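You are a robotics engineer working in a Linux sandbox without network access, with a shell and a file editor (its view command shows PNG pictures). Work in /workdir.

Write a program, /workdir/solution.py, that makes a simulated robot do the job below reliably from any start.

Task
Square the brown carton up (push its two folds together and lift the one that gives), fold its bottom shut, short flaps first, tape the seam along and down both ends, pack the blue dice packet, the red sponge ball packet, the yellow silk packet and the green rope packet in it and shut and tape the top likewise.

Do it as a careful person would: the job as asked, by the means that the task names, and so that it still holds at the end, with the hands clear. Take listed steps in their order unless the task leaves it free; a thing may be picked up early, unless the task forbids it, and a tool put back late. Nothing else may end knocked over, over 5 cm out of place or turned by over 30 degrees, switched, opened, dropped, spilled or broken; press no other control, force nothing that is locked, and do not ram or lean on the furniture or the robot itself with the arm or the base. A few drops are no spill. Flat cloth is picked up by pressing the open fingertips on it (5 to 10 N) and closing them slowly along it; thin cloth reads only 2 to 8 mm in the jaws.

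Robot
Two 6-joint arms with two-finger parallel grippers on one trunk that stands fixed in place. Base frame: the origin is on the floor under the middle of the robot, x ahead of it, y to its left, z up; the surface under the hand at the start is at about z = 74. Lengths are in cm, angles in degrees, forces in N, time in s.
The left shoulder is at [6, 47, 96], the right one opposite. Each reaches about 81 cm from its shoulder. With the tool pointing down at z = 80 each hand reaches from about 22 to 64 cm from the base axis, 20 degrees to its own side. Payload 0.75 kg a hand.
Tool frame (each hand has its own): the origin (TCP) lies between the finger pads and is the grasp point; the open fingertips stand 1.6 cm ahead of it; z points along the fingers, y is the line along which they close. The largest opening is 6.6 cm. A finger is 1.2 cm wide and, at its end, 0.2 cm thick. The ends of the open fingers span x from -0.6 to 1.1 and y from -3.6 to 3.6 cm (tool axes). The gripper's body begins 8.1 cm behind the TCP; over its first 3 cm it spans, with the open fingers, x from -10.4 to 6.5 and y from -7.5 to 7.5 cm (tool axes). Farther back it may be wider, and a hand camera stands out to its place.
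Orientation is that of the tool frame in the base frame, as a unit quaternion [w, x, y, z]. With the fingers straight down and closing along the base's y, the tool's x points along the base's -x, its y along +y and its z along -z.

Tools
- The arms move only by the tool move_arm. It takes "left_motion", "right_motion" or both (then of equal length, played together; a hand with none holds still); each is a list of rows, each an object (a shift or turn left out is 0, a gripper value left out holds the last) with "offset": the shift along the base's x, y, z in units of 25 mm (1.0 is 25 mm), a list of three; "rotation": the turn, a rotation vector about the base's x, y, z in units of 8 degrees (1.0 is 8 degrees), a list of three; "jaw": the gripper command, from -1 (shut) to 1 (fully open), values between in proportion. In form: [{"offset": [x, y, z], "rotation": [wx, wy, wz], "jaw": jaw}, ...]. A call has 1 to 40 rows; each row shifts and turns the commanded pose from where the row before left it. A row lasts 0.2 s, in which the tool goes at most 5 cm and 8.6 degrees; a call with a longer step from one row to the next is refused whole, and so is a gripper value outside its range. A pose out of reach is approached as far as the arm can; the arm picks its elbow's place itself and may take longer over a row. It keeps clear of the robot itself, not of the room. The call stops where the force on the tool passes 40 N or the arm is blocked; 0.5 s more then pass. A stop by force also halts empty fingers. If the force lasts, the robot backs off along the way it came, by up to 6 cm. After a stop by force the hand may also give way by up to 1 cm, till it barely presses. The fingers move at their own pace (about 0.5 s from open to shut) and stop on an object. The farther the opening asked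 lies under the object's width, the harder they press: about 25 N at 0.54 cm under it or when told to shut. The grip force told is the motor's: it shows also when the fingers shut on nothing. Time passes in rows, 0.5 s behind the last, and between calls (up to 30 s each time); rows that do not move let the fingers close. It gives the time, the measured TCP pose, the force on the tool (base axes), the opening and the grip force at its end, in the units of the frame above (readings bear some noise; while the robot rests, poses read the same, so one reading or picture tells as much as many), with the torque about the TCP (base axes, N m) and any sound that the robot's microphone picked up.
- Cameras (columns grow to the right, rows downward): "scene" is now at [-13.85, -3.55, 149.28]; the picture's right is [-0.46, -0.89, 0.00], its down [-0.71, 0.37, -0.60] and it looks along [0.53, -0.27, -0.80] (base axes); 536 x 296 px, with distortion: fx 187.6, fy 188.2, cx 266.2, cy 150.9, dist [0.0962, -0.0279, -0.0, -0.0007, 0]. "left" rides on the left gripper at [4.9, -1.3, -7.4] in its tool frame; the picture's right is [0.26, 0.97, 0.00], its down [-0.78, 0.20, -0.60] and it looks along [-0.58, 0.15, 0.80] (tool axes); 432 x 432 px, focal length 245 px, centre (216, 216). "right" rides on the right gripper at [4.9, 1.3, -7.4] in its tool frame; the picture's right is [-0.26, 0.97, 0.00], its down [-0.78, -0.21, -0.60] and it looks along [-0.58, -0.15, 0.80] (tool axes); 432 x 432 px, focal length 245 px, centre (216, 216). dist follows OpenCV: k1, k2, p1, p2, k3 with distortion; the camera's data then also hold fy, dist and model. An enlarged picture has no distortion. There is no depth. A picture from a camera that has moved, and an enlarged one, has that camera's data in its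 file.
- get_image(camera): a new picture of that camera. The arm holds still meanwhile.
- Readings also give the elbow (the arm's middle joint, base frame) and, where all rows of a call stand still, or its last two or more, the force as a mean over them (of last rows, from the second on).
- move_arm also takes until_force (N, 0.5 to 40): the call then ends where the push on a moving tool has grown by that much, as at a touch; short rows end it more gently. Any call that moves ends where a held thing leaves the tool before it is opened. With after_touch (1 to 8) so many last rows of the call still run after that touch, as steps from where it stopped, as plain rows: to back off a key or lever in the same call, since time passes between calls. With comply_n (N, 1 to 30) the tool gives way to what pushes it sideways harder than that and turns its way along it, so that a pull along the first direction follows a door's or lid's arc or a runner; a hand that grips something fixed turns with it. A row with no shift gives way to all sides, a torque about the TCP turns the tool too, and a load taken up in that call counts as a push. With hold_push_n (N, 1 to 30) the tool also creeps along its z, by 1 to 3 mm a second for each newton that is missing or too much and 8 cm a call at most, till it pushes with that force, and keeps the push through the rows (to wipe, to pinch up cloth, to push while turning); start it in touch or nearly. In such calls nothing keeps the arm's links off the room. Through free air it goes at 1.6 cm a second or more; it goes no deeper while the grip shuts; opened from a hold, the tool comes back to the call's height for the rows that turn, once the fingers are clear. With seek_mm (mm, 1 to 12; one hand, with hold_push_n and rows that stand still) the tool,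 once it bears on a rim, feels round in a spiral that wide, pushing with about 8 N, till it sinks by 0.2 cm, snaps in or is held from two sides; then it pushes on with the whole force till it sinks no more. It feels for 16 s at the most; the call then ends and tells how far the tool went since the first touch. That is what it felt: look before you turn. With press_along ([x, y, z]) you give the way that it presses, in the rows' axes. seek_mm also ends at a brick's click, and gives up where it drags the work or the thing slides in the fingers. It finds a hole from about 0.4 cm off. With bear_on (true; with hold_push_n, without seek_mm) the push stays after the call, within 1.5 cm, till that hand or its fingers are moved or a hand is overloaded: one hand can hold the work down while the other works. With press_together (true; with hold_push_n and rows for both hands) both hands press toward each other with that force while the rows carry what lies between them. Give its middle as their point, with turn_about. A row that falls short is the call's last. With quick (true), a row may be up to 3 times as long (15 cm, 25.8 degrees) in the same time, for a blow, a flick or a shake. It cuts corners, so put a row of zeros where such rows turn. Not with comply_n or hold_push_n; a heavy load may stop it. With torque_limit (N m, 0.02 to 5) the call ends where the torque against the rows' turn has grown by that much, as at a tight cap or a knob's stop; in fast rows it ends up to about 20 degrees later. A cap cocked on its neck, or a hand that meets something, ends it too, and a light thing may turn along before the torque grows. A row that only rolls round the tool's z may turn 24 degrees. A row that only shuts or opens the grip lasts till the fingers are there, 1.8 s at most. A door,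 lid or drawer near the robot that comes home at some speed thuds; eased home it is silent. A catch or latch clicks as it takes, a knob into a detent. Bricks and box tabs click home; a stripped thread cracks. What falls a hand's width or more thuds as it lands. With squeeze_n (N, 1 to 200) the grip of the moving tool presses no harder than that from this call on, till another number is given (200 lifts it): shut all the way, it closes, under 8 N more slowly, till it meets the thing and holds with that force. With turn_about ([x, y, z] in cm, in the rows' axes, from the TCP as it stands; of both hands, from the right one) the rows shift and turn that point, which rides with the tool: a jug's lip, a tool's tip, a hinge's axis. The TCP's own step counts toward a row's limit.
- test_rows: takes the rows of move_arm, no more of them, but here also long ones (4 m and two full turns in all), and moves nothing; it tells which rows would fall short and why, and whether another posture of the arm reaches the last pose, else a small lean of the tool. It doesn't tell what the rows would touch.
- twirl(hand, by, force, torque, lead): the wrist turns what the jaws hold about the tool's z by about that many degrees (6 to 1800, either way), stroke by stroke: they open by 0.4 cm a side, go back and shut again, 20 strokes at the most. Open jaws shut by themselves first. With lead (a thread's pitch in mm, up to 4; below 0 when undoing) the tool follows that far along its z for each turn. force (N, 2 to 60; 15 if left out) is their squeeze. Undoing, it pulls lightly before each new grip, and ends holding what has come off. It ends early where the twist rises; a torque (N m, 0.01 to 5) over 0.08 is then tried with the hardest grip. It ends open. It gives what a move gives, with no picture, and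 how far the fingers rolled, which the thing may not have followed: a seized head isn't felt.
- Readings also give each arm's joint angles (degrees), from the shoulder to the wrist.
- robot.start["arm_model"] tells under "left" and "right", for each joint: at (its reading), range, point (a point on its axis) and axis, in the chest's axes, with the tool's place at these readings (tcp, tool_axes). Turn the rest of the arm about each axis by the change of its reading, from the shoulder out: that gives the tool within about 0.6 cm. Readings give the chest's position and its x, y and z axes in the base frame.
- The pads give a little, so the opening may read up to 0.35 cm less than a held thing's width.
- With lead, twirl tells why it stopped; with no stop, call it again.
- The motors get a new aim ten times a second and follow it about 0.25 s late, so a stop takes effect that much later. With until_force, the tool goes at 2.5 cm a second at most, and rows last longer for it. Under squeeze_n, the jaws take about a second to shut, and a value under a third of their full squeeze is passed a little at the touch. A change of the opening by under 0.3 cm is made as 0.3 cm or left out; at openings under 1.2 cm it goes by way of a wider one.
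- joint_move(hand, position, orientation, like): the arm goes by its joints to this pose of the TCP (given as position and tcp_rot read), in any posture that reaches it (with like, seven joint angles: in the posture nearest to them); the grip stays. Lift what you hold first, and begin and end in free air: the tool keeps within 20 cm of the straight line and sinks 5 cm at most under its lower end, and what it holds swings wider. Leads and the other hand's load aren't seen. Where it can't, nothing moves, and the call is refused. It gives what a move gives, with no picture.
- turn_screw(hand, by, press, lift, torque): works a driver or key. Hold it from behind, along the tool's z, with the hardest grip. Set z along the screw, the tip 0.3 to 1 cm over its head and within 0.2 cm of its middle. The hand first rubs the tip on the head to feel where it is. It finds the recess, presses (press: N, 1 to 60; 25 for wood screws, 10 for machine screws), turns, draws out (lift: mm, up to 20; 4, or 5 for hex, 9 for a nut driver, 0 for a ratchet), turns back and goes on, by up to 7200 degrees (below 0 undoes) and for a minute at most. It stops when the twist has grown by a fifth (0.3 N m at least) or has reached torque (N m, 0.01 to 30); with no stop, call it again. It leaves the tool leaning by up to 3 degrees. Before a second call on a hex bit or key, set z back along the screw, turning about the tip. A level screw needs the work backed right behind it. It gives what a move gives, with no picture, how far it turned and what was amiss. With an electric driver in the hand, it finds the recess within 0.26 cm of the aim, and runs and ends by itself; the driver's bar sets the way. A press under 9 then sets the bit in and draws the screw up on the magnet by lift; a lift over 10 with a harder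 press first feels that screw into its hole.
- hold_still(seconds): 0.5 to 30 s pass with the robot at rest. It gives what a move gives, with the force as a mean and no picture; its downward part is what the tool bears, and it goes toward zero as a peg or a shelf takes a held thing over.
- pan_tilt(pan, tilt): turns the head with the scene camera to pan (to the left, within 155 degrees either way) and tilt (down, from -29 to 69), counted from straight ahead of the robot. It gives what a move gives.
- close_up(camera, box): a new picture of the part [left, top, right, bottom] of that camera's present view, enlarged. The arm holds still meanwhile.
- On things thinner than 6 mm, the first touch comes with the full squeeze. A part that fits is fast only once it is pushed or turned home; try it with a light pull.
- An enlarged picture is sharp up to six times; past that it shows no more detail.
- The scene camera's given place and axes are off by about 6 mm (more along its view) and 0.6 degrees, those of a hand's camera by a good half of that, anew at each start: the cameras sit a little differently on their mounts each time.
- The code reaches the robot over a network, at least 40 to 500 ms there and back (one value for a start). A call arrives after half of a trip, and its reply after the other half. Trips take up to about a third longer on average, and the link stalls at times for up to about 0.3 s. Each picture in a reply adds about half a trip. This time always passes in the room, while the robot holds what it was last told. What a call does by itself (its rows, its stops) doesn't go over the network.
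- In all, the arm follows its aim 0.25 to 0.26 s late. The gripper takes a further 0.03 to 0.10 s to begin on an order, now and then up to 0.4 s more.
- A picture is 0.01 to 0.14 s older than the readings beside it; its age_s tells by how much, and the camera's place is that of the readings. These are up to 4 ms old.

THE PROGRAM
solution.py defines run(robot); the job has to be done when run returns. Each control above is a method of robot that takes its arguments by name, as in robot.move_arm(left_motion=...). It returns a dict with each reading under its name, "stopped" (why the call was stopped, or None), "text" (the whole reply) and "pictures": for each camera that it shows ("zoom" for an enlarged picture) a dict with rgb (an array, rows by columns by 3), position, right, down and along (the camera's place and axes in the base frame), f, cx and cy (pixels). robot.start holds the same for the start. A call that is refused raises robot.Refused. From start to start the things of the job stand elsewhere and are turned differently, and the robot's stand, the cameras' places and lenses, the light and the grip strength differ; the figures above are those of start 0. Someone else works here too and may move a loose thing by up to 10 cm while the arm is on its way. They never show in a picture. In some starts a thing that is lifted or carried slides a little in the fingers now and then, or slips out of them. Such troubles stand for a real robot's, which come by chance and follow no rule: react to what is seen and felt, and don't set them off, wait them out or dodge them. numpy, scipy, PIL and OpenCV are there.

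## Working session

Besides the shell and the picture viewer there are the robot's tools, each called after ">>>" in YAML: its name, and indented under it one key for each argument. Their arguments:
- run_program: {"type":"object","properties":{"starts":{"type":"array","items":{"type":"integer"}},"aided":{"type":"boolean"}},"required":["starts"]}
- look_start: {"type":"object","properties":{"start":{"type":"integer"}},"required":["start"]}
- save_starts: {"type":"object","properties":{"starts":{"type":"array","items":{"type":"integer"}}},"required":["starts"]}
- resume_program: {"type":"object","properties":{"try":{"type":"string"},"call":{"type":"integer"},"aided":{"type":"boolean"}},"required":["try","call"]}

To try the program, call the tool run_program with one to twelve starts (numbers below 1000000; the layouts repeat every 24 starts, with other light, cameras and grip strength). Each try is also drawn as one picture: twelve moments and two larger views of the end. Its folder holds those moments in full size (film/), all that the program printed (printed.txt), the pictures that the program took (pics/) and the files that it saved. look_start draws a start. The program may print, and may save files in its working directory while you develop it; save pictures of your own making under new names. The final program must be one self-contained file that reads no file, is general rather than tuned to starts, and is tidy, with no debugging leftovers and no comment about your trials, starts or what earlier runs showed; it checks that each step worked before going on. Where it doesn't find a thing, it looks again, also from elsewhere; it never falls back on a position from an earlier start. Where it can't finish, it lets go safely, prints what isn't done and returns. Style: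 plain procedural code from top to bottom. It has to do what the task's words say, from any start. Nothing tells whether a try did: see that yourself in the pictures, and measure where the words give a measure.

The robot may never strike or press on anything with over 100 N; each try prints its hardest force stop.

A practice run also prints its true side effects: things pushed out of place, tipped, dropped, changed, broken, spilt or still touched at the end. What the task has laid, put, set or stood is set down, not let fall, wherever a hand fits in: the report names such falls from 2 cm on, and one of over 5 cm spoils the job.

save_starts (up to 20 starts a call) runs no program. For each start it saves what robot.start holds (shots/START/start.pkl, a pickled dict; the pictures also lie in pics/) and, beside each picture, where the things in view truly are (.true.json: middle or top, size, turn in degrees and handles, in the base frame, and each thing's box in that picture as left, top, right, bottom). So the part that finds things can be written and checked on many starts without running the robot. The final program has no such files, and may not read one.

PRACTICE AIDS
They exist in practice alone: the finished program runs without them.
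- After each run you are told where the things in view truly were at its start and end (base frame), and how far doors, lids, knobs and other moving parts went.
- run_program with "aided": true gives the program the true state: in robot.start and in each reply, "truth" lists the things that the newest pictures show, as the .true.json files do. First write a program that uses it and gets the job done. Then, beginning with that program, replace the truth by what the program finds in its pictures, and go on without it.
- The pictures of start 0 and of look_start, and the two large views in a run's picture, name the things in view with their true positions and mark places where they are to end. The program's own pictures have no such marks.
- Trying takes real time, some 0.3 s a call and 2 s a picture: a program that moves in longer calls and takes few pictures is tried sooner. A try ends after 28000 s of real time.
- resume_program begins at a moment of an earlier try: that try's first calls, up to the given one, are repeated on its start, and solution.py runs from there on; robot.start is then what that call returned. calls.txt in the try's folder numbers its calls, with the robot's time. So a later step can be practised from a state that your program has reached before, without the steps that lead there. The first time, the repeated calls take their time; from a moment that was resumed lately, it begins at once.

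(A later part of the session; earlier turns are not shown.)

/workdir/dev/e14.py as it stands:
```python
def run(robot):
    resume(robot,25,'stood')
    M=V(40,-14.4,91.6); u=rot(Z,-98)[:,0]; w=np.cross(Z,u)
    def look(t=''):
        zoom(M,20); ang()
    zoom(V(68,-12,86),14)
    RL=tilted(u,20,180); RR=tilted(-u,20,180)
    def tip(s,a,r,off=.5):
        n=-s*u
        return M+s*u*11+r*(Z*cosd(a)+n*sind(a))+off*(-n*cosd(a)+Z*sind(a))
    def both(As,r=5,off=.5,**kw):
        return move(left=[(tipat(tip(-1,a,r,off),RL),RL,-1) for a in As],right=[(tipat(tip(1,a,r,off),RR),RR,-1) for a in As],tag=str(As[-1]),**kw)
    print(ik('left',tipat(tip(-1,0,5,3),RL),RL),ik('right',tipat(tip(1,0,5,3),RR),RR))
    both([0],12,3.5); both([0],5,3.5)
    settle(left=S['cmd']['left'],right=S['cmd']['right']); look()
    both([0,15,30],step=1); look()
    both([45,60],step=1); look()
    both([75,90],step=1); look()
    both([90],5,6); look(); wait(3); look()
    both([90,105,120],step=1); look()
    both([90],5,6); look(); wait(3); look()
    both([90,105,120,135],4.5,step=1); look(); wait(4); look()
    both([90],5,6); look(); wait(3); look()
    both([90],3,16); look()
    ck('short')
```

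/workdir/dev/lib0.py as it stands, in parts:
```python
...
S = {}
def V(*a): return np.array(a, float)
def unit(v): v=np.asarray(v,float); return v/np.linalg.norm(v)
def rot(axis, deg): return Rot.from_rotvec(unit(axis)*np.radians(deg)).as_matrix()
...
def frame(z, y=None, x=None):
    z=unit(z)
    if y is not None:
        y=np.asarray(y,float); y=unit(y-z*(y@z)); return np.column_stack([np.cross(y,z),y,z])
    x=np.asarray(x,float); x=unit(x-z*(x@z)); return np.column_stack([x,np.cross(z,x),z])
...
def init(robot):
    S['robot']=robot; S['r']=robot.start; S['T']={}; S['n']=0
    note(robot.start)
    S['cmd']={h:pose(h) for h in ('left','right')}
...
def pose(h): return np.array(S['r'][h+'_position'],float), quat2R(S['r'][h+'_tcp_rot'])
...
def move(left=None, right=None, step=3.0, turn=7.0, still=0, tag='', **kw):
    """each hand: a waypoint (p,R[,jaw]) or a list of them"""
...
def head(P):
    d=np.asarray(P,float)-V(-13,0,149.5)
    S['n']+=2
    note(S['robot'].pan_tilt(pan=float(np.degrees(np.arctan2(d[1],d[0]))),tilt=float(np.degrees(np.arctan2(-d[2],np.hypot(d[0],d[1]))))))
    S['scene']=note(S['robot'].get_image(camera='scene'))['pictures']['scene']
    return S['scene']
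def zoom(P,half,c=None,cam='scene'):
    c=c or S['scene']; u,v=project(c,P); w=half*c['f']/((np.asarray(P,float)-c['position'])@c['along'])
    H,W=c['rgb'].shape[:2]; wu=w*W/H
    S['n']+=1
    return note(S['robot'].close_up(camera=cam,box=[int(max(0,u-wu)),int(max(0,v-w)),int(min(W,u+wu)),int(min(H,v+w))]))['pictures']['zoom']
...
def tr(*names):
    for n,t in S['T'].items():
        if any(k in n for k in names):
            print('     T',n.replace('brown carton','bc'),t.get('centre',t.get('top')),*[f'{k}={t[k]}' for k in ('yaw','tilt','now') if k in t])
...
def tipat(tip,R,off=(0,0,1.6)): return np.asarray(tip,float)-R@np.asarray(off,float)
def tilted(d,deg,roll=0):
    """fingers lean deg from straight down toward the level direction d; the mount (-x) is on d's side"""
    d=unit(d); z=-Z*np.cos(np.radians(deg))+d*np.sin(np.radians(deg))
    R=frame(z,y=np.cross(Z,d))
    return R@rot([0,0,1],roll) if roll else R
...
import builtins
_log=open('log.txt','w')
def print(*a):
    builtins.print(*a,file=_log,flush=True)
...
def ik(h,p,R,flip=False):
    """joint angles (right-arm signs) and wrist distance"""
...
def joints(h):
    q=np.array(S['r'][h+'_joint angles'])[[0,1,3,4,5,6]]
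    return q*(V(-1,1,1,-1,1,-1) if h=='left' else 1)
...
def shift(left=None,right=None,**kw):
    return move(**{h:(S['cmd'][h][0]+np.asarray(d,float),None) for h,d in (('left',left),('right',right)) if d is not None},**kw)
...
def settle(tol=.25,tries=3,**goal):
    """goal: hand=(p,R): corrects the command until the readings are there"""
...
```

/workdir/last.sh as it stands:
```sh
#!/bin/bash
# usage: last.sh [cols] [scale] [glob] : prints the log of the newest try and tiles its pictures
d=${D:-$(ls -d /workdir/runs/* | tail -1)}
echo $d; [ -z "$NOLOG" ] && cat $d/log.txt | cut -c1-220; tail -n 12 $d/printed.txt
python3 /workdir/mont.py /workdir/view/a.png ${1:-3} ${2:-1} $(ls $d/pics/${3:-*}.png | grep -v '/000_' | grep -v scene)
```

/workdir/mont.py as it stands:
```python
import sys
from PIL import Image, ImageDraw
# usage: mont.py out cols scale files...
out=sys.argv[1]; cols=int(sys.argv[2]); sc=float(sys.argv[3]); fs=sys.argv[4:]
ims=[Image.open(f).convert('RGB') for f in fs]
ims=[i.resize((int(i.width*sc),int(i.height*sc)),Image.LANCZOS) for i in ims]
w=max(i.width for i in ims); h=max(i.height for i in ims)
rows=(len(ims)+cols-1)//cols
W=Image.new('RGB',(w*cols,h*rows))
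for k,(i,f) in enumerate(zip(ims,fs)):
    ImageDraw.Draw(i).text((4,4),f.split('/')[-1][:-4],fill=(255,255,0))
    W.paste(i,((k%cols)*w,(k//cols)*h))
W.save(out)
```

View /workdir/view/a.png

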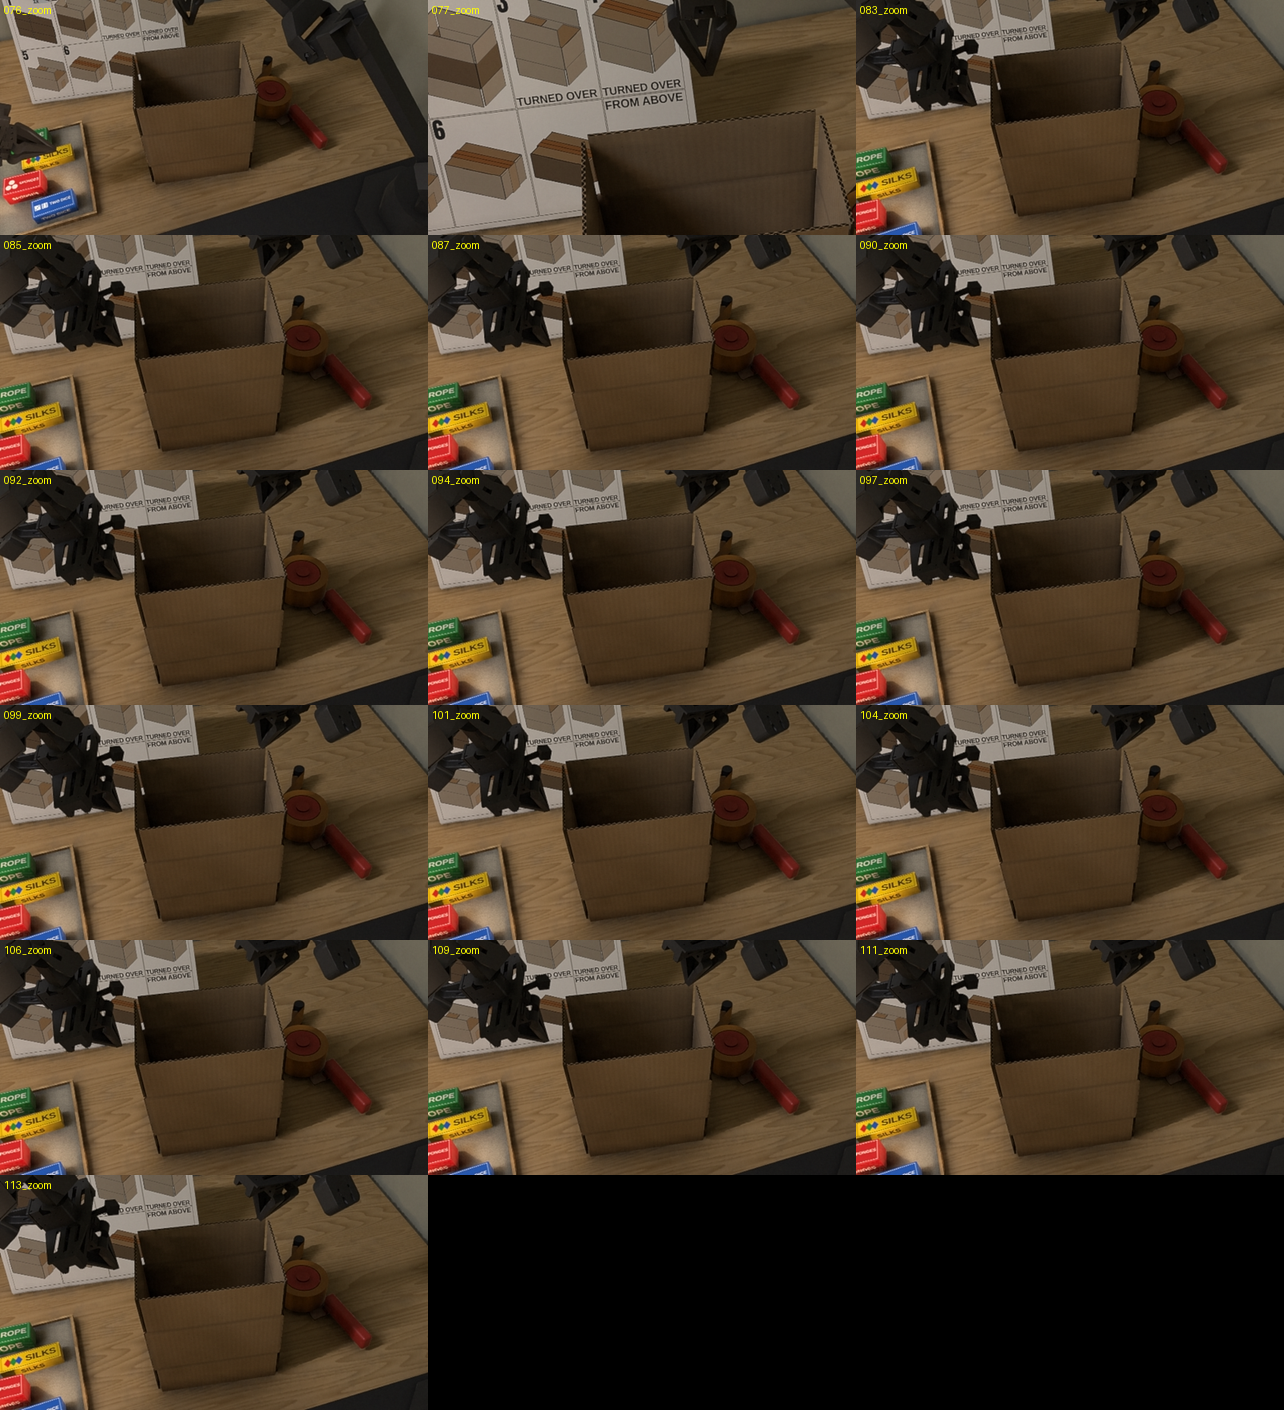

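```bash
cd /workdir; cat >> dev/lib0.py <<'E'
def between(h,a,b,t):
    """pose part way from a to b, with the wrist's roll kept inside its range"""
    flip=joints(h)[4]<0
    (p0,R0),(p1,R1)=a,b
    p=p0+(p1-p0)*t; ax=np.cross(R0[:,2],R1[:,2]); an=np.degrees(np.arctan2(np.linalg.norm(ax),R0[:,2]@R1[:,2]))
    R=(rot(ax,an*t) if an>.01 else np.eye(3))@R0
    q=ik(h,p0,R0,flip)[0][5]*(1-t)+ik(h,p1,R1,flip)[0][5]*t
    return p,R@rot(Z,q-ik(h,p,R,flip)[0][5])
def travel(left=None,right=None,n=6,step=4,turn=8,tag=None,**kw):
    plan={}
    for h,w in (('left',left),('right',right)):
        if w is None: continue
        if isinstance(w,tuple): w=[w]
        a=S['cmd'][h]; plan[h]=[]
        for x in w:
            b=(a[0] if x[0] is None else np.asarray(x[0],float),a[1] if x[1] is None else x[1])
            plan[h]+=[between(h,a,b,(k+1)/n)+tuple(x[2:]) for k in range(n)]; a=b
    return move(**plan,step=step,turn=turn,tag=tag,**kw)
E
sed -i 's/both(\[0\],12,3.5); both(\[0\],5,3.5)/travel(left=(tipat(tip(-1,0,13,3),RL),RL,-1),right=(tipat(tip(1,0,13,3),RR),RR,-1),tag="in"); both([0],5,3)/; s/zoom(V(68,-12,86),14)//' dev/e14.py
sed -i 's/M=V(40,-14.4,91.6)/M=V(40,-14.4,91.6); head(M)/' dev/e14.py
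python3 - <<'E'
exec(open('/workdir/dev/lib0.py').read().replace("_log=open('log.txt','w')","import sys;_log=sys.stdout"))
M=V(40,-14.4,91.6); u=rot(Z,-98)[:,0]
for t in (20,30,40):
  for y in (11,6): print(t,y,ik('left',tipat(M-u*y,tilted(u,t,180)),tilted(u,t,180)))
E
```

```text
20 11 (array([ -49.8,   49.2,   39.3,  -15.1,   78.3, -130.4]), np.float64(58.77634364298099))
20 6 (array([ -53.3,   63.9,   11.3,  -13.9,   90.3, -137.2]), np.float64(62.10145382358892))
30 11 (array([ -47.1,   42.4,   55. ,  -25.4,   64.9, -121.8]), np.float64(56.22699096780979))
30 6 (array([ -50.9,   53.6,   33.9,  -22.6,   72.4, -129.9]), np.float64(59.40816655288283))
40 11 (array([ -44.5,   38.8,   65.7,  -38.7,   55.8, -109.8]), np.float64(53.87786360770809))
40 6 (array([ -48.6,   46.6,   51.3,  -34.8,   58.6, -118.3]), np.float64(56.91994939739767))
```

```bash
cd /workdir; sed -i 's/RL=tilted(u,20,180); RR=tilted(-u,20,180)/RL=tilted(u,38); RR=tilted(-u,33)/' dev/e14.py; cat dev/lib0.py dev/e14.py > solution.py
```

```text
(no output)
```

>>> resume_program:
  try: "025_start21"
  call: 61
  aided: true

```text
start 21: the program ran to its end; ended at 115 s after 33 calls; force stops 0; side effects: none; picture: runs/027_start21/film.png
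truly, at the start (base frame, cm): brown carton middle [37.4, -4.2, 74.2], turned -88.0 degrees; blue dice packet middle [34.2, 18.6, 76.0], turned -86.0 degrees; brown carton inside top [33.0, -4.3, 81.8], turned -88.0 degrees; red sponge ball packet middle [40.6, 24.2, 76.5], turned -91.0 degrees; yellow silk packet middle [47.3, 19.4, 75.8], turned -87.0 degrees; green rope packet middle [53.5, 23.5, 76.3], turned -92.0 degrees; brown carton left bottom flap middle [28.8, -1.0, 74.8], turned to 0.0 degrees (shut 90.0, open 0.0); brown carton front bottom flap middle [28.5, -4.5, 74.2], turned to 0.0 degrees (shut 90.0, open 0.0); stock tray middle [43.7, 21.3, 74.6], turned -89.0 degrees; brown carton left wall middle [37.3, -0.7, 74.8], turned to 2.0 degrees (shut 90.0, open 0.0); brown carton back bottom flap middle [29.1, -19.5, 75.1], turned to 0.0 degrees (shut 90.0, open 0.0); brown carton back wall middle [38.0, -19.2, 75.1], turned to 178.0 degrees (shut 90.0, open 0.0); brown carton left top flap middle [45.8, -0.4, 74.8], turned to 0.0 degrees (shut 90.0, open 0.0); brown carton front top flap middle [46.3, -3.9, 74.2], turned to 0.0 degrees (shut 90.0, open 0.0); brown carton back top flap middle [46.8, -18.8, 75.1], turned to 0.0 degrees (shut 90.0, open 0.0); red tape gun middle [44.3, -37.6, 76.9], turned 12.0 degrees
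truly, at the end (base frame, cm): brown carton middle [30.9, -19.3, 86.6], turned -103.0 degrees; blue dice packet middle [34.2, 18.6, 76.0], turned -86.0 degrees; brown carton inside top [38.4, -21.1, 91.1], turned -103.0 degrees; red sponge ball packet middle [40.6, 24.2, 76.5], turned -91.0 degrees; yellow silk packet middle [47.3, 19.4, 75.8], turned -87.0 degrees; green rope packet middle [53.5, 23.5, 76.3], turned -92.0 degrees; brown carton left bottom flap middle [40.9, -10.6, 95.1], turned to 3.8 degrees (shut 90.0, open 0.0); brown carton back bottom flap middle [46.0, -23.2, 95.5], turned to -2.2 degrees (shut 90.0, open 0.0); brown carton front bottom flap middle [30.9, -19.3, 95.5], turned to -0.2 degrees (shut 90.0, open 0.0); brown carton right bottom flap middle [36.3, -30.2, 94.6], turned to 31.6 degrees (shut 90.0, open 0.0); brown carton left wall middle [41.0, -10.4, 86.6], turned to 88.8 degrees (shut 90.0, open 0.0); brown carton back wall middle [45.8, -23.2, 86.6], turned to 91.2 degrees (shut 90.0, open 0.0); brown carton right wall middle [35.8, -32.1, 86.6], turned to 88.8 degrees (shut 90.0, open 0.0); brown carton left top flap middle [41.0, -10.4, 78.2], turned to 0.0 degrees (shut 90.0, open 0.0); brown carton back top flap middle [45.7, -23.1, 77.8], turned to 1.8 degrees (shut 90.0, open 0.0); brown carton front top flap middle [30.9, -19.3, 77.8], turned to -0.4 degrees (shut 90.0, open 0.0)
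truly, parts that move: brown carton left bottom flap turns from 90 (shut) to 0 (open) degrees: 0 at the start, 0 to 16.6 on the way, 3.8 at the end; brown carton front bottom flap turns from 90 (shut) to 0 (open) degrees: 0 at the start, -0.2 to 0.8 on the way, -0.2 at the end; brown carton left wall turns from 90 (shut) to 0 (open) degrees: 2 at the start, 2 to 88.8 on the way, 88.8 at the end; brown carton back bottom flap turns from 90 (shut) to 0 (open) degrees: 0 at the start, -16.1 to 1.1 on the way, -2.2 at the end; brown carton back wall turns from 90 (shut) to 0 (open) degrees: 178 at the start, 91.2 to 178 on the way, 91.2 at the end; brown carton left top flap turns from 90 (shut) to 0 (open) degrees: 0 at the start, 0 to 0 on the way, 0 at the end; brown carton front top flap turns from 90 (shut) to 0 (open) degrees: 0 at the start, -0.5 to 1.3 on the way, -0.4 at the end; brown carton back top flap turns from 90 (shut) to 0 (open) degrees: 0 at the start, 0 to 7.7 on the way, 1.8 at the end
```

```bash
cd /workdir; ./last.sh 4 0.6
```

```text
/workdir/runs/027_start21
(array([-42.3,  33.2,  65. , -34.8,  62.9,  66.7]), np.float64(54.04282158926214)) (array([ 13.1,  -4.5, 117.4,  36.1,  59.5, -85.6]), np.float64(36.39970065457921))
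[64] in t=81.3 | l p[ 42.4  -0.2 105.9] e[ 0.3 -0.7  0. ] a1.5 F[-14.4  12.6  -6.7] g0.0 | r p[ 37.8 -29.  105.7] e[-0.1  0.1 -0.3] a0.7 F[9.5 2.3 2.7] g0.0
[65] 0 t=82.5 | l p[42.6 -0.3 97.5] e[ 0.5 -0.7 -0.4] a2.1 F[ 8.6 -6.5  3.1] g0.0 | r p[ 37.7 -28.9  98.4] e[-0.3  0.2  0.5] a0.2 F[ 0.6 -0.2  4.5] g0.0
     A bbf=1 btf=0 bw=91 fbf=1 ftf=1 lbf=0 ltf=0 lw=89 rbf=-0 rtf=-0 rw=89 [32.4, -13.3, 86.6] -98.0 90
[69] 30 t=86.5 | l p[43.8 -3.7 97.3] e[ 2.4  0.9 -0.1] a1.2 F[-11.8  18.2  -2. ] g0.0 | r p[ 38.5 -25.   97.6] e[-0.1 -0.9  0.1] a1.0 F[-7.7 -8.1  1.6] g0.0
     A bbf=1 btf=0 bw=93 fbf=1 ftf=1 lbf=13 ltf=0 lw=87 rbf=24 rtf=-0 rw=87 [32.3, -13.5, 86.6] -98.0 90
[71] 60 t=88.0 | l p[44.7 -4.6 95.7] e[ 3.6  2.  -0.1] a2.1 F[-11.6  22.1   1.3] g0.0 | r p[ 39.1 -23.5  96. ] e[ 0.2 -1.4  0.1] a1.5 F[ -6.5 -10.5   6.7] g0.0
     A bbf=-7 btf=1 bw=98 fbf=0 ftf=1 lbf=17 ltf=0 lw=82 rbf=53 rtf=-0 rw=82 [32.2, -13.5, 86.6] -98.0 90
[73] 90 t=89.4 | l p[46.4 -4.3 93.5] e[5.4 3.2 0.1] a3.8 F[ 4.4 12.9  5.9] g0.0 | r p[ 40.4 -23.1  95. ] e[ 1.3 -1.9  1.6] a3.2 F[ -7.3 -18.3  23.4] g0.0
     A bbf=-16 btf=8 bw=99 fbf=-0 ftf=1 lbf=9 ltf=0 lw=81 rbf=66 rtf=-0 rw=81 [33.2, -13.6, 86.6] -98.0 90
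[75] 90 t=90.5 | l p[40.6 -8.4 98.6] e[-0.4 -1.  -0.2] a2.2 F[-16.6  15.8  -5.2] g0.0 | r p[ 38.9 -21.2  98.2] e[-0.1 -0.  -0.8] a1.2 F[ 2.   0.9 -5.3] g0.0
     A bbf=-3 btf=1 bw=96 fbf=-0 ftf=-0 lbf=4 ltf=0 lw=84 rbf=31 rtf=-0 rw=84 [30.6, -18.5, 86.6] -101.0 90
     A bbf=-3 btf=1 bw=96 fbf=-0 ftf=-0 lbf=4 ltf=0 lw=84 rbf=31 rtf=-0 rw=84 [30.6, -18.5, 86.6] -101.0 90
[79] 120 t=96.8 | l p[41.3 -7.5 88.9] e[ 0.2 -0.5 -1.9] a2.9 F[ 18.8 -19.8  -1.7] g0.0 | r p[ 40.1 -21.5  93.5] e[1.1 0.2 2.7] a5.9 F[ 2.1 -1.2 26.1] g0.0
     A bbf=-3 btf=1 bw=96 fbf=-0 ftf=-0 lbf=4 ltf=0 lw=84 rbf=31 rtf=-0 rw=84 [31.1, -18.7, 87.2] -101.0 92
[81] 90 t=98.0 | l p[41.6 -8.  98.7] e[ 0.6 -0.5 -0.2] a1.8 F[-14.2  15.6  -3.9] g0.0 | r p[ 38.8 -21.3  98. ] e[-0.2 -0.1 -1. ] a1.2 F[ 1.   1.1 -6.6] g0.0
     A bbf=-2 btf=1 bw=95 fbf=-0 ftf=-0 lbf=4 ltf=0 lw=85 rbf=31 rtf=-0 rw=85 [30.6, -18.6, 86.6] -101.0 90
     A bbf=-2 btf=1 bw=95 fbf=-0 ftf=-0 lbf=4 ltf=0 lw=85 rbf=31 rtf=-0 rw=85 [30.6, -18.6, 86.6] -101.0 90
[85] 135 t=104.7 | l p[41.2 -6.5 88.2] e[-0.  -0.4 -1.9] a3.1 F[ 17.5 -19.7  -2.7] g0.0 | r p[ 40.  -21.8  93.4] e[1.2 0.9 3.3] a7.8 F[-0.1  0.9 32.5] g0.0
     A bbf=-2 btf=7 bw=93 fbf=-0 ftf=-0 lbf=4 ltf=0 lw=87 rbf=33 rtf=-0 rw=87 [31.3, -19.4, 86.7] -101.0 90
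     A bbf=-2 btf=7 bw=91 fbf=-0 ftf=-0 lbf=4 ltf=0 lw=89 rbf=33 rtf=-0 rw=89 [31.3, -19.8, 86.7] -101.0 91
[89] 90 t=110.6 | l p[41.4 -8.  98.6] e[ 0.4 -0.5 -0.2] a1.7 F[-14.9  17.1  -4. ] g0.0 | r p[ 38.8 -21.1  98.2] e[-0.2  0.1 -0.8] a1.1 F[ 2.3  0.9 -6.4] g0.0
     A bbf=-2 btf=2 bw=91 fbf=-0 ftf=-0 lbf=4 ltf=0 lw=89 rbf=32 rtf=-0 rw=89 [30.9, -19.3, 86.6] -103.0 90
     A bbf=-2 btf=2 bw=91 fbf=-0 ftf=-0 lbf=4 ltf=0 lw=89 rbf=32 rtf=-0 rw=89 [30.9, -19.3, 86.6] -103.0 90
[93] 90 t=115.3 | l p[ 41.2  -7.7 101.2] e[0. 0. 0.] a0.0 F[-8.7  8.9 -1.4] g0.0 | r p[ 38.7 -21.9 103.2] e[-0.1  1.3 -5.8] a1.1 F[ 2.   1.4 -5.6] g0.0
     >> left hand out of reach, approached as far as the arm can: row 2 (row 2: the arm is stretched; short by 2.6 cm and 0.0 degrees)
     A bbf=-2 btf=2 bw=91 fbf=-0 ftf=-0 lbf=4 ltf=0 lw=89 rbf=32 rtf=-0 rw=89 [30.9, -19.3, 86.6] -103.0 90
#### ck short at call 94
```

View /workdir/view/a.png

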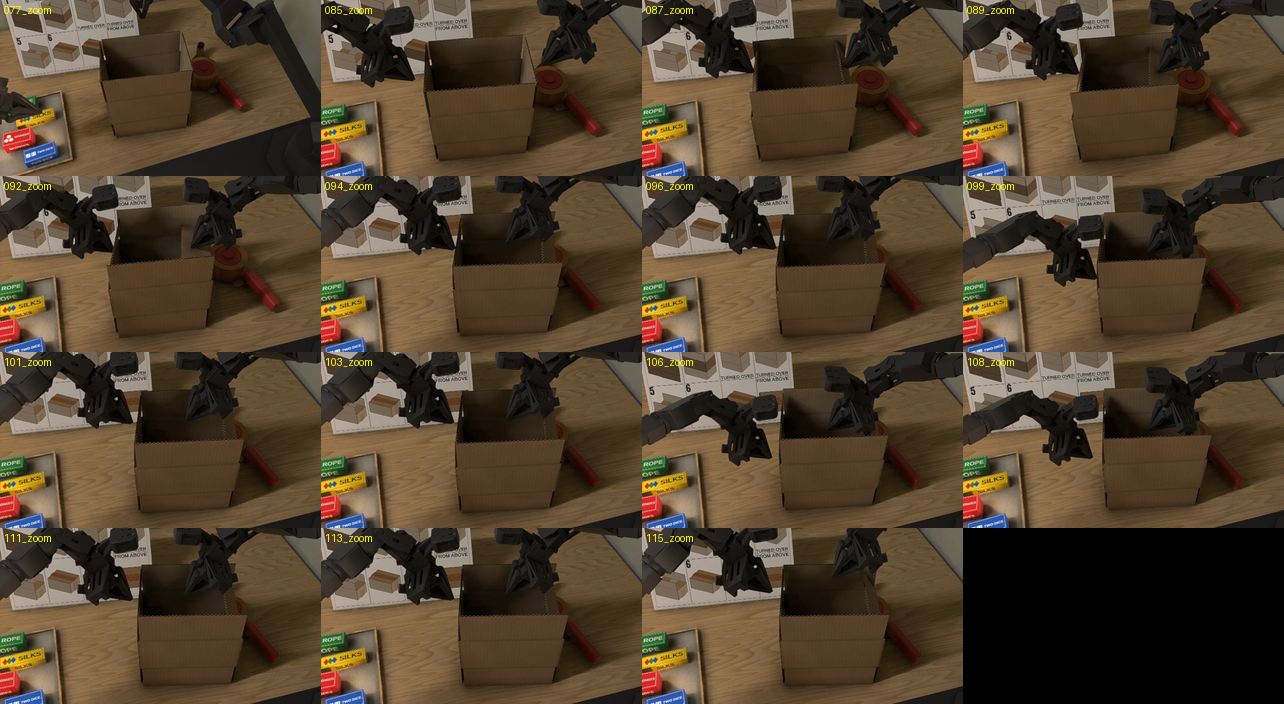

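```bash
cd /workdir; for r in 010 011 012; do d=$(ls -d runs/${r}_*); echo $d; sed -n '/^def run/,$p' $d/solution.py; done; cat runs/010*/calls.txt | tail -12 | cut -c1-150
```

```text
runs/010_start21
def run(robot):
    init(robot)
    g=S['T']['red tape gun']; G=V(*g['centre']); RG=rot(Z,g['yaw']); gx,gy=RG[:,0],RG[:,1]
    Hd=G+RG@V(-10.5,-1.8,0)
    R=tilted(gx,0)
    move(left=([30,35,108],DOWN), right=(Hd+Z*14,R))
    head(G+Z*10); 
    move(right=(Hd-R[:,2]*5,R))
    move(right=(Hd+R[:,2]*0.9,R),step=1)
    jaw('right',-1,6); tr('gun'); print(S['r']['right_finger_force'])
    T=G+gx*15; T[2]=74
    for a in (20,40,55):
        move(right=(T+rot(gy,a)@(Hd-T),R),step=1.5,still=2); zoom(G+Z*10,20); tr('gun')
    p=S['cmd']['right'][0]
    move(right=(p+Z*5,R),step=1,still=5); zoom(G+Z*14,20); tr('gun');pic('right')
    for a in (15,30,45):
        move(right=(p+Z*7,tilted(gx,a)),step=1,turn=3,still=5); zoom(G+Z*14,20); tr('gun');pic('right')
runs/011_start21
def run(robot):
    init(robot)
    ROL=V(0,-3.2,24.9)
    def gp(c,th,trav=V(0,-1,0),psi=3):
        # roller centre at c, handle leaning th toward travel
        R=frame(-Z,y=-trav); R=rot(np.cross(Z,trav),th)@R
        Rt=R@rot([0,1,0],psi)
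        return (c-R@ROL,Rt)
    c=V(46,-36,75.25)
    head(c+Z*8+V(0,-8,0))
    def look(h=12,P=None): zoom((c if P is None else P)+Z*h*.55,h); tr('gun')
    move(right=gp(c+Z*4,10),step=1.5,turn=4,still=2); look(18)
    move(right=gp(c+Z*1,10),step=.5,still=2); look(7)
    move(right=gp(c+Z*-1.5,10),step=.5,still=2); look(7)
    for k in (1,2,3):
        move(right=gp(c+V(0,-4*k,-1.5),10),step=.5,still=0); look(9,c+V(0,-2*k,0))
    c2=c+V(0,-12,0)
    move(right=gp(c2+Z*3,10),step=.5); look(9,c+V(0,-6,0))
    move(right=gp(c2+Z*3+V(0,-4,0),10),step=.5); look(10,c+V(0,-8,0))
runs/012_start21
def run(robot):
    init(robot)
    ROL=V(0,-3.2,24.3)
    def gp(c,th,trav=V(0,-1,0),psi=3):
        # roller centre at c, handle leaning th toward travel
        R=frame(-Z,y=-trav); R=rot(np.cross(Z,trav),th)@R
        Rt=R@rot([0,1,0],psi)
        return (c-R@ROL,Rt)
    c=V(38,-14,76.5)
    head(c+Z*8+V(0,-8,0))
    def look(h=12,P=None): zoom((c if P is None else P)+Z*h*.4,h); tr('gun','back wall')
    RL=tilted([0.3,-1,0],45)
    move(left=(tipat([37,3,82],RL),RL,-1)); move(left=(tipat([37,3,74.0],RL),RL,-1),step=.7)
    move(right=gp(c+Z*4,20),step=1.5,turn=4,still=2)
    move(right=gp(c+Z*1,20),step=.5,still=2); look(7)
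    move(right=gp(c+Z*-1.0,20),step=.5,still=2); look(7)
    for k in (1,2,3):
        move(right=gp(c+V(0,-4*k,-1.0),20),step=.5,still=0); look(9,c+V(0,-2*k,0))
    c2=c+V(0,-12,0)
    move(right=gp(c2+Z*3,20),step=.5); look(9,c+V(0,-6,0))
    move(right=gp(c2+Z*3+V(0,-4,0),20),step=.5); look(10,c+V(0,-8,0))
    move(right=gp(c2+Z*9+V(0,-4,0),20),step=.5); look(10,c+V(0,-8,0))
    move(right=gp(c2+Z*15+V(0,-4,0),20),step=.5); look(12,c+V(0,-8,0))
13 19.4 s move_arm
14 19.4 s close_up
15 19.5 s get_image
16 22.1 s move_arm
17 22.1 s close_up
18 22.2 s get_image
19 24.9 s move_arm
20 24.9 s close_up
21 25.0 s get_image
22 27.6 s move_arm
23 27.6 s close_up
24 27.7 s get_image
```

```bash
cd /workdir; cat > dev/e15.py <<'E'
def run(robot):
    init(robot)
    ROL=V(0,-3.2,24.3)
    def gp(c,th,trav,psi=3):
        R=frame(-Z,y=-trav); R=rot(np.cross(Z,trav),th)@R
        return (c-R@ROL,R@rot([0,1,0],psi))
    S['cmd']['right']=(S['cmd']['right'][0]+Z*3,S['cmd']['right'][1])
    c=V(30,-15,92)
    travel(right=gp(c,0,V(0,-1,0)),step=2,turn=4,still=3,tag='show'); head(c); zoom(c+Z*4,8); zoom(c+Z*12,18)
    w=rot(Z,2)[:,0]; c=V(37.3,-0.7,76.2)+w*3
    RL=tilted([0.7,-.7,0],45)
    travel(left=(tipat([48,4,84],RL),RL,-1)); move(left=(tipat([48,4,73.5],RL),RL,-1),step=.7)
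    def look(h=12,P=None): zoom((c if P is None else P)+Z*h*.3,h); tr('gun')
    travel(right=gp(c+Z*4,15,-w),step=1.5,turn=4,still=2,tag='over'); head(c)
    move(right=gp(c+Z*1,15,-w),step=.5,still=2)
    move(right=gp(c+Z*-1.5,15,-w),step=.5,still=5); look(8)
    for k in (1,2,3):
        move(right=gp(c-w*4*k-Z*1.5,15,-w),step=.5,still=0); look(9,c-w*2*k)
    c2=c-w*12
    move(right=gp(c2+Z*3,15,-w),step=.5); look(9,c-w*6)
    move(right=gp(c2+Z*10+V(0,-8,0),15,-w),step=1); look(10,c-w*6)
E
cat dev/lib0.py dev/e15.py > solution.py
```

```text
(no output)
```

>>> resume_program:
  try: "010_start21"
  call: 16
  aided: true

```text
start 21: the program ran to its end; ended at 59 s after 23 calls; force stops 0; side effects: post carton left top is still touched; post gun is still touched; picture: runs/028_start21/film.png
truly, at the start (base frame, cm): brown carton middle [37.4, -4.2, 74.2], turned -88.0 degrees; blue dice packet middle [34.2, 18.6, 76.0], turned -86.0 degrees; brown carton inside top [33.0, -4.3, 81.8], turned -88.0 degrees; red sponge ball packet middle [40.6, 24.2, 76.5], turned -91.0 degrees; yellow silk packet middle [47.3, 19.4, 75.8], turned -87.0 degrees; green rope packet middle [53.5, 23.5, 76.3], turned -92.0 degrees; brown carton left bottom flap middle [28.8, -1.0, 74.8], turned to 0.0 degrees (shut 90.0, open 0.0); brown carton front bottom flap middle [28.5, -4.5, 74.2], turned to 0.0 degrees (shut 90.0, open 0.0); stock tray middle [43.7, 21.3, 74.6], turned -89.0 degrees; brown carton left wall middle [37.3, -0.7, 74.8], turned to 2.0 degrees (shut 90.0, open 0.0); brown carton back bottom flap middle [29.1, -19.5, 75.1], turned to 0.0 degrees (shut 90.0, open 0.0); brown carton back wall middle [38.0, -19.2, 75.1], turned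 to 178.0 degrees (shut 90.0, open 0.0); brown carton left top flap middle [45.8, -0.4, 74.8], turned to 0.0 degrees (shut 90.0, open 0.0); brown carton front top flap middle [46.3, -3.9, 74.2], turned to 0.0 degrees (shut 90.0, open 0.0); brown carton back top flap middle [46.8, -18.8, 75.1], turned to 0.0 degrees (shut 90.0, open 0.0); red tape gun middle [44.3, -37.6, 76.9], turned 12.0 degrees
truly, at the end (base frame, cm): brown carton middle [38.0, -4.9, 74.2], turned -89.0 degrees; blue dice packet middle [34.2, 18.6, 76.0], turned -86.0 degrees; brown carton inside top [33.6, -5.0, 81.9], turned -89.0 degrees; red sponge ball packet middle [40.6, 24.2, 76.5], turned -91.0 degrees; yellow silk packet middle [47.3, 19.4, 75.8], turned -87.0 degrees; green rope packet middle [53.5, 23.5, 76.3], turned -92.0 degrees; brown carton left top flap middle [46.5, -1.3, 74.8], turned to 0.4 degrees (shut 90.0, open 0.0); brown carton front top flap middle [46.9, -4.8, 74.2], turned to -0.0 degrees (shut 90.0, open 0.0); brown carton left wall middle [38.0, -1.4, 74.8], turned to 2.0 degrees (shut 90.0, open 0.0); red tape gun middle [29.6, -12.1, 96.6], turned -42.0 degrees; brown carton left bottom flap middle [29.5, -1.6, 74.8], turned to 0.0 degrees (shut 90.0, open 0.0); stock tray middle [43.7, 21.3, 74.6], turned -89.0 degrees; brown carton front bottom flap middle [29.2, -5.1, 74.2], turned to 0.0 degrees (shut 90.0, open 0.0); brown carton back top flap middle [47.2, -19.7, 75.1], turned to 0.4 degrees (shut 90.0, open 0.0); brown carton back wall middle [38.3, -19.9, 75.1], turned to 178.0 degrees (shut 90.0, open 0.0); carton leaflet middle [75.0, 1.0, 87.3], turned -97.0 degrees
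truly, parts that move: brown carton left bottom flap turns from 90 (shut) to 0 (open) degrees: 0 at the start, 0 to 0 on the way, 0 at the end; brown carton front bottom flap turns from 90 (shut) to 0 (open) degrees: 0 at the start, 0 to 0 on the way, 0 at the end; brown carton left wall turns from 90 (shut) to 0 (open) degrees: 2 at the start, 2 to 2 on the way, 2 at the end; brown carton back bottom flap turns from 90 (shut) to 0 (open) degrees: 0 at the start, 0 to 0 on the way, 0 at the end; brown carton back wall turns from 90 (shut) to 0 (open) degrees: 178 at the start, 178 to 178 on the way, 178 at the end; brown carton left top flap turns from 90 (shut) to 0 (open) degrees: 0 at the start, 0 to 0.4 on the way, 0.4 at the end; brown carton front top flap turns from 90 (shut) to 0 (open) degrees: 0 at the start, 0 to 0.1 on the way, -0 at the end; brown carton back top flap turns from 90 (shut) to 0 (open) degrees: 0 at the start, 0 to 0.4 on the way, 0.4 at the end
```

```bash
cd /workdir; ./last.sh 3 0.9
```

```text
/workdir/runs/028_start21
[1] show t=26.9 | r p[ 30.3 -11.9 114.2] e[ 0.3 -0.1 -2.1] a2.6 F[ -5.8  -8.5 -11.7] g2.17
[7]  t=34.9 | l p[47.7  4.3 76.7] e[ 0.5 -0.5  2.1] a2.9 F[-4.7  4.1 17.3] g0.0
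[8] over t=40.6 | r p[ 37.1  -0.8 102.7] e[ 0.  -0.1 -1.8] a3.7 F[ -9.8 -17.7  -5.3] g2.17
[11]  t=44.2 | r p[ 36.7   0.  102.3] e[-0.4  0.7  0.8] a2.1 F[ 4.8 12.2 26.2] g2.17
[12]  t=46.8 | r p[37.2 -0.7 97. ] e[ 0.1 -0.  -2. ] a3.8 F[1.2 0.9 1.9] g2.2
     T red tape gun [40.9, -8.6, 88.9] yaw=-75.0 tilt=50
[14]  t=49.0 | r p[33.5 -1.1 95.6] e[ 0.4 -0.3 -3.4] a5.8 F[11.1 19.3 -0.1] g2.17
     T red tape gun [37.3, -9.6, 88.3] yaw=-75.0 tilt=46
[16]  t=51.4 | r p[29.6 -1.4 95.8] e[ 0.5 -0.4 -3.2] a5.7 F[ 9.4 18.  -0.5] g2.17
     T red tape gun [33.6, -9.7, 88.4] yaw=-73.0 tilt=47
[18]  t=53.6 | r p[25.5 -1.4 95.8] e[ 0.4 -0.2 -3.2] a5.7 F[ 6.6 19.4 -0.6] g2.17
     T red tape gun [29.4, -9.7, 88.4] yaw=-73.0 tilt=47
[20]  t=56.1 | r p[25.2 -1.3 99.7] e[ 0.1 -0.2 -3.8] a6.1 F[ 1.2  3.3 -9.7] g2.17
     T red tape gun [29.2, -7.6, 90.2] yaw=-66.0 tilt=62
[22]  t=58.9 | r p[ 25.3  -8.6 107.6] e[ 0.2  0.5 -2.9] a5.0 F[ 5.3 15.6 -0.9] g2.17
     T red tape gun [29.6, -12.1, 96.6] yaw=-42.0 tilt=78
```

View /workdir/view/a.png

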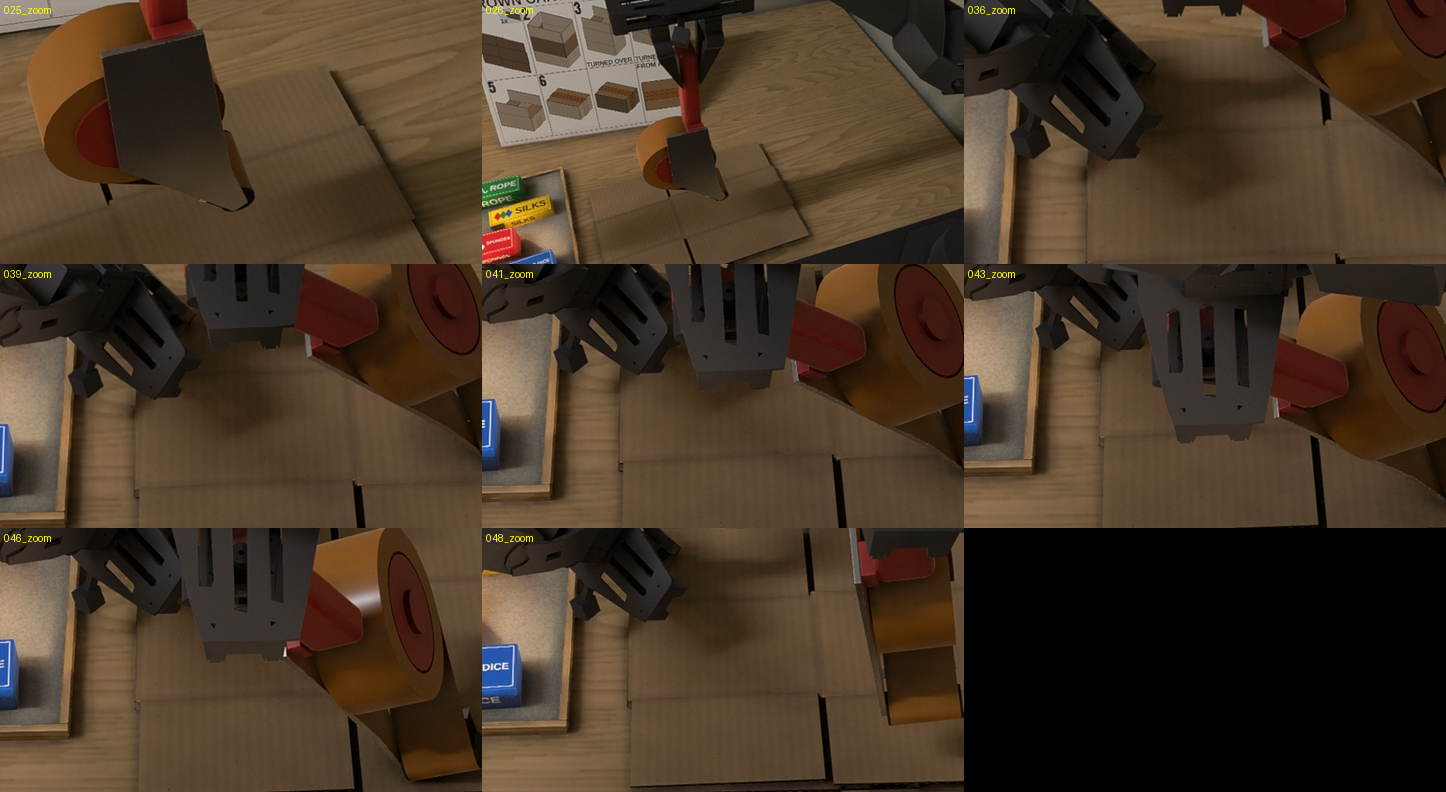

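```bash
cd /workdir; cat >> dev/lib0.py <<'E'
def gunpose():
    """roller centre and gun axes, from the truth and the closing axis"""
    g=S['T']['red tape gun']; G=V(*g['centre']); d=G-V(*g['handles'][0]); y=pose('right')[1][:,1]
    y=y*S.get('gsign',1); n=unit(np.cross(d,y)); e=unit(d)
    gx=rot(n,-np.degrees(np.arctan2(1.8,9.3)))@e; gy=np.cross(n,gx)
    return G+14.1*gx-5*gy,np.column_stack([gx,gy,n])
def gunin():
    c,G=gunpose(); p,R=pose('right'); S['gun']=(R.T@(c-p),R.T@G)
    print('     G roller',c,'in tool',S['gun'][0],'gx',G[:,0].round(2).tolist(),'gz',G[:,2].round(2).tolist())
def gp(c,th,trav):
    """tool pose that puts the roller's centre at c, the handle leaning th toward the travel"""
    G=rot(np.cross(Z,trav),th)@np.column_stack([-Z,-trav,np.cross(Z,trav)])
    R=G@S['gun'][1].T
    return (c-R@S['gun'][0],R)
E
cat > dev/e15.py <<'E'
def run(robot):
    init(robot)
    head(V(40,-15,85)); gunin()
    w=rot(Z,2)[:,0]; c=V(37.3,-0.7,76.2)+w*3
    RL=tilted([0.7,-.7,0],45)
    travel(left=(tipat([50,4,84],RL),RL,-1)); move(left=(tipat([48.5,4,73.5],RL),RL,-1),step=.7)
    def look(h=14,P=None): zoom((c if P is None else P)+Z*h*.5,h); gunin()
    travel(right=gp(c+Z*7,10,-w),step=1.5,turn=4,still=2,tag='over'); head(c); gunin()
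    settle(right=gp(c+Z*2,10,-w)); look()
    settle(right=gp(c+Z*.7,10,-w)); look()
    shift(right=-Z*1,step=.3,still=5); look()
    shift(right=-Z*1,step=.3,still=5); look()
    for k in (1,2,3):
        shift(right=-w*4,step=.5); look(14,c-w*2*k)
    shift(right=Z*4,step=.5); look(12,c-w*6)
    shift(right=Z*6+V(0,-8,0),step=1); look(10,c-w*6)
E
cat dev/lib0.py dev/e15.py > solution.py
```

```text
(no output)
```

>>> resume_program:
  try: "010_start21"
  call: 16
  aided: true

```text
start 21: the program ran to its end; ended at 58 s after 29 calls; force stops 0; side effects: post gun is still touched; picture: runs/029_start21/film.png
truly, at the start (base frame, cm): brown carton middle [37.4, -4.2, 74.2], turned -88.0 degrees; blue dice packet middle [34.2, 18.6, 76.0], turned -86.0 degrees; brown carton inside top [33.0, -4.3, 81.8], turned -88.0 degrees; red sponge ball packet middle [40.6, 24.2, 76.5], turned -91.0 degrees; yellow silk packet middle [47.3, 19.4, 75.8], turned -87.0 degrees; green rope packet middle [53.5, 23.5, 76.3], turned -92.0 degrees; brown carton left bottom flap middle [28.8, -1.0, 74.8], turned to 0.0 degrees (shut 90.0, open 0.0); brown carton front bottom flap middle [28.5, -4.5, 74.2], turned to 0.0 degrees (shut 90.0, open 0.0); stock tray middle [43.7, 21.3, 74.6], turned -89.0 degrees; brown carton left wall middle [37.3, -0.7, 74.8], turned to 2.0 degrees (shut 90.0, open 0.0); brown carton back bottom flap middle [29.1, -19.5, 75.1], turned to 0.0 degrees (shut 90.0, open 0.0); brown carton back wall middle [38.0, -19.2, 75.1], turned to 178.0 degrees (shut 90.0, open 0.0); brown carton left top flap middle [45.8, -0.4, 74.8], turned to 0.0 degrees (shut 90.0, open 0.0); brown carton front top flap middle [46.3, -3.9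, 74.2], turned to 0.0 degrees (shut 90.0, open 0.0); brown carton back top flap middle [46.8, -18.8, 75.1], turned to 0.0 degrees (shut 90.0, open 0.0); red tape gun middle [44.3, -37.6, 76.9], turned 12.0 degrees
truly, at the end (base frame, cm): brown carton middle [37.4, -4.2, 74.2], turned -88.0 degrees; blue dice packet middle [34.2, 18.6, 76.0], turned -86.0 degrees; brown carton inside top [33.0, -4.3, 81.8], turned -88.0 degrees; red sponge ball packet middle [40.6, 24.2, 76.5], turned -91.0 degrees; yellow silk packet middle [47.3, 19.4, 75.8], turned -87.0 degrees; green rope packet middle [53.5, 23.5, 76.3], turned -92.0 degrees; brown carton left top flap middle [45.8, -0.4, 74.8], turned to 0.0 degrees (shut 90.0, open 0.0); brown carton front top flap middle [46.3, -3.9, 74.2], turned to 0.0 degrees (shut 90.0, open 0.0); brown carton left wall middle [37.3, -0.7, 74.8], turned to 2.0 degrees (shut 90.0, open 0.0); red tape gun middle [30.7, -9.1, 100.6], turned -3.0 degrees; stock tray middle [43.7, 21.3, 74.6], turned -89.0 degrees; brown carton left bottom flap middle [28.8, -1.0, 74.8], turned to 0.4 degrees (shut 90.0, open 0.0); brown carton front bottom flap middle [28.5, -4.5, 74.2], turned to 0.0 degrees (shut 90.0, open 0.0); brown carton back top flap middle [46.8, -18.8, 75.1], turned to 0.0 degrees (shut 90.0, open 0.0); brown carton back wall middle [38.0, -19.2, 75.1], turned to 178.0 degrees (shut 90.0, open 0.0); carton leaflet middle [75.0, 1.0, 87.3], turned -97.0 degrees
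truly, parts that move: brown carton left bottom flap turns from 90 (shut) to 0 (open) degrees: 0 at the start, 0 to 0.4 on the way, 0.4 at the end; brown carton front bottom flap turns from 90 (shut) to 0 (open) degrees: 0 at the start, 0 to 0 on the way, 0 at the end; brown carton left wall turns from 90 (shut) to 0 (open) degrees: 2 at the start, 2 to 2 on the way, 2 at the end; brown carton back bottom flap turns from 90 (shut) to 0 (open) degrees: 0 at the start, 0 to 0 on the way, 0 at the end; brown carton back wall turns from 90 (shut) to 0 (open) degrees: 178 at the start, 178 to 178 on the way, 178 at the end; brown carton left top flap turns from 90 (shut) to 0 (open) degrees: 0 at the start, 0 to 0 on the way, 0 at the end; brown carton front top flap turns from 90 (shut) to 0 (open) degrees: 0 at the start, 0 to 0 on the way, 0 at the end; brown carton back top flap turns from 90 (shut) to 0 (open) degrees: 0 at the start, 0 to 0 on the way, 0 at the end
```

```bash
cd /workdir; ./last.sh 3 0.8
```

```text
/workdir/runs/029_start21
     G roller [ 56.8 -39.7  77.7] in tool [-3.4 -3.2 26.2] gx [0.3, 0.08, -0.95] gz [0.93, 0.2, 0.31]
[4]  t=28.8 | l p[48.2  4.8 79.8] e[0. 0. 0.] a0.0 F[1.9 0.4 3.9] g0.0
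     >> left hand out of reach, approached as far as the arm can: row 9 (row 9: the arm can't take that pose from this posture; short by 0.5 cm and 0.0 degrees)
[5] over t=34.7 | r p[ 40.1  -5.9 109.3] e[0. 0. 0.] a0.0 F[-5.8 -6.9 -6.9] g2.17
     >> right hand out of reach, approached as far as the arm can: row 26 (row 26: the arm is stretched; short by 1.2 cm and 3.0 degrees)
     G roller [42.7 -8.8 82.9] in tool [-2.5 -3.3 26.3] gx [0.2, -0.04, -0.98] gz [0.36, -0.93, 0.11]
     G roller [40.4 -2.3 78.4] in tool [-2.4 -3.4 26.3] gx [0.17, -0.01, -0.98] gz [0.06, -1.0, 0.02]
     G roller [40.1 -0.9 76.4] in tool [-2.5 -3.6 26.2] gx [0.16, -0.01, -0.99] gz [0.03, -1.0, 0.01]
[16]  t=43.6 | r p[ 38.7  -0.2 102.9] e[ 0.1  0.2 -0.9] a0.8 F[14.1 21.9  6.8] g2.17
     G roller [40.1 -0.9 76.3] in tool [-2.7 -3.6 26.2] gx [0.17, 0.0, -0.98] gz [0.03, -1.0, 0.0]
[18]  t=46.1 | r p[ 38.6  -0.2 102.9] e[0.  0.2 0. ] a0.7 F[11.8 18.  10.1] g2.17
     G roller [40.2 -0.8 76.3] in tool [-3.1 -3.8 26.1] gx [0.18, 0.01, -0.98] gz [0.03, -1.0, -0.0]
[20]  t=48.4 | r p[ 35.   -0.6 102.8] e[ 0.4 -0.   0. ] a0.9 F[10.5 17.   9. ] g2.17
     G roller [36.8 -1.4 76.3] in tool [-3.3 -3.6 26.1] gx [0.19, -0.01, -0.98] gz [0.03, -1.0, 0.01]
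[22]  t=50.6 | r p[ 31.   -0.5 102.8] e[0.4 0.2 0. ] a0.9 F[ 9.9 18.2  7.4] g2.17
     G roller [33.  -1.4 76.3] in tool [-3.3 -3.5 26.2] gx [0.2, -0.01, -0.98] gz [0.02, -1.0, 0.01]
[24]  t=52.9 | r p[ 27.   -0.7 102.8] e[0.3 0.1 0. ] a0.9 F[ 6.9 15.2  7. ] g2.17
     G roller [28.7 -1.6 76.3] in tool [-3.3 -3.7 26.1] gx [0.19, -0.01, -0.98] gz [0.03, -1.0, 0.01]
[26]  t=55.1 | r p[ 26.6  -0.9 107. ] e[-0.  -0.1  0.2] a0.7 F[ -5.7 -15.9 -11.2] g2.17
     G roller [28.3 -1.7 80.4] in tool [-3.3 -3.7 26.2] gx [0.18, -0.0, -0.98] gz [0.02, -1.0, 0.01]
[28]  t=57.9 | r p[ 26.8  -8.2 112.4] e[ 0.2  0.6 -0.4] a0.4 F[ 4.7 14.7  2.5] g2.17
     G roller [28.3 -9.4 85.8] in tool [-3.4 -3.7 26.1] gx [0.18, -0.02, -0.98] gz [0.02, -1.0, 0.02]
```

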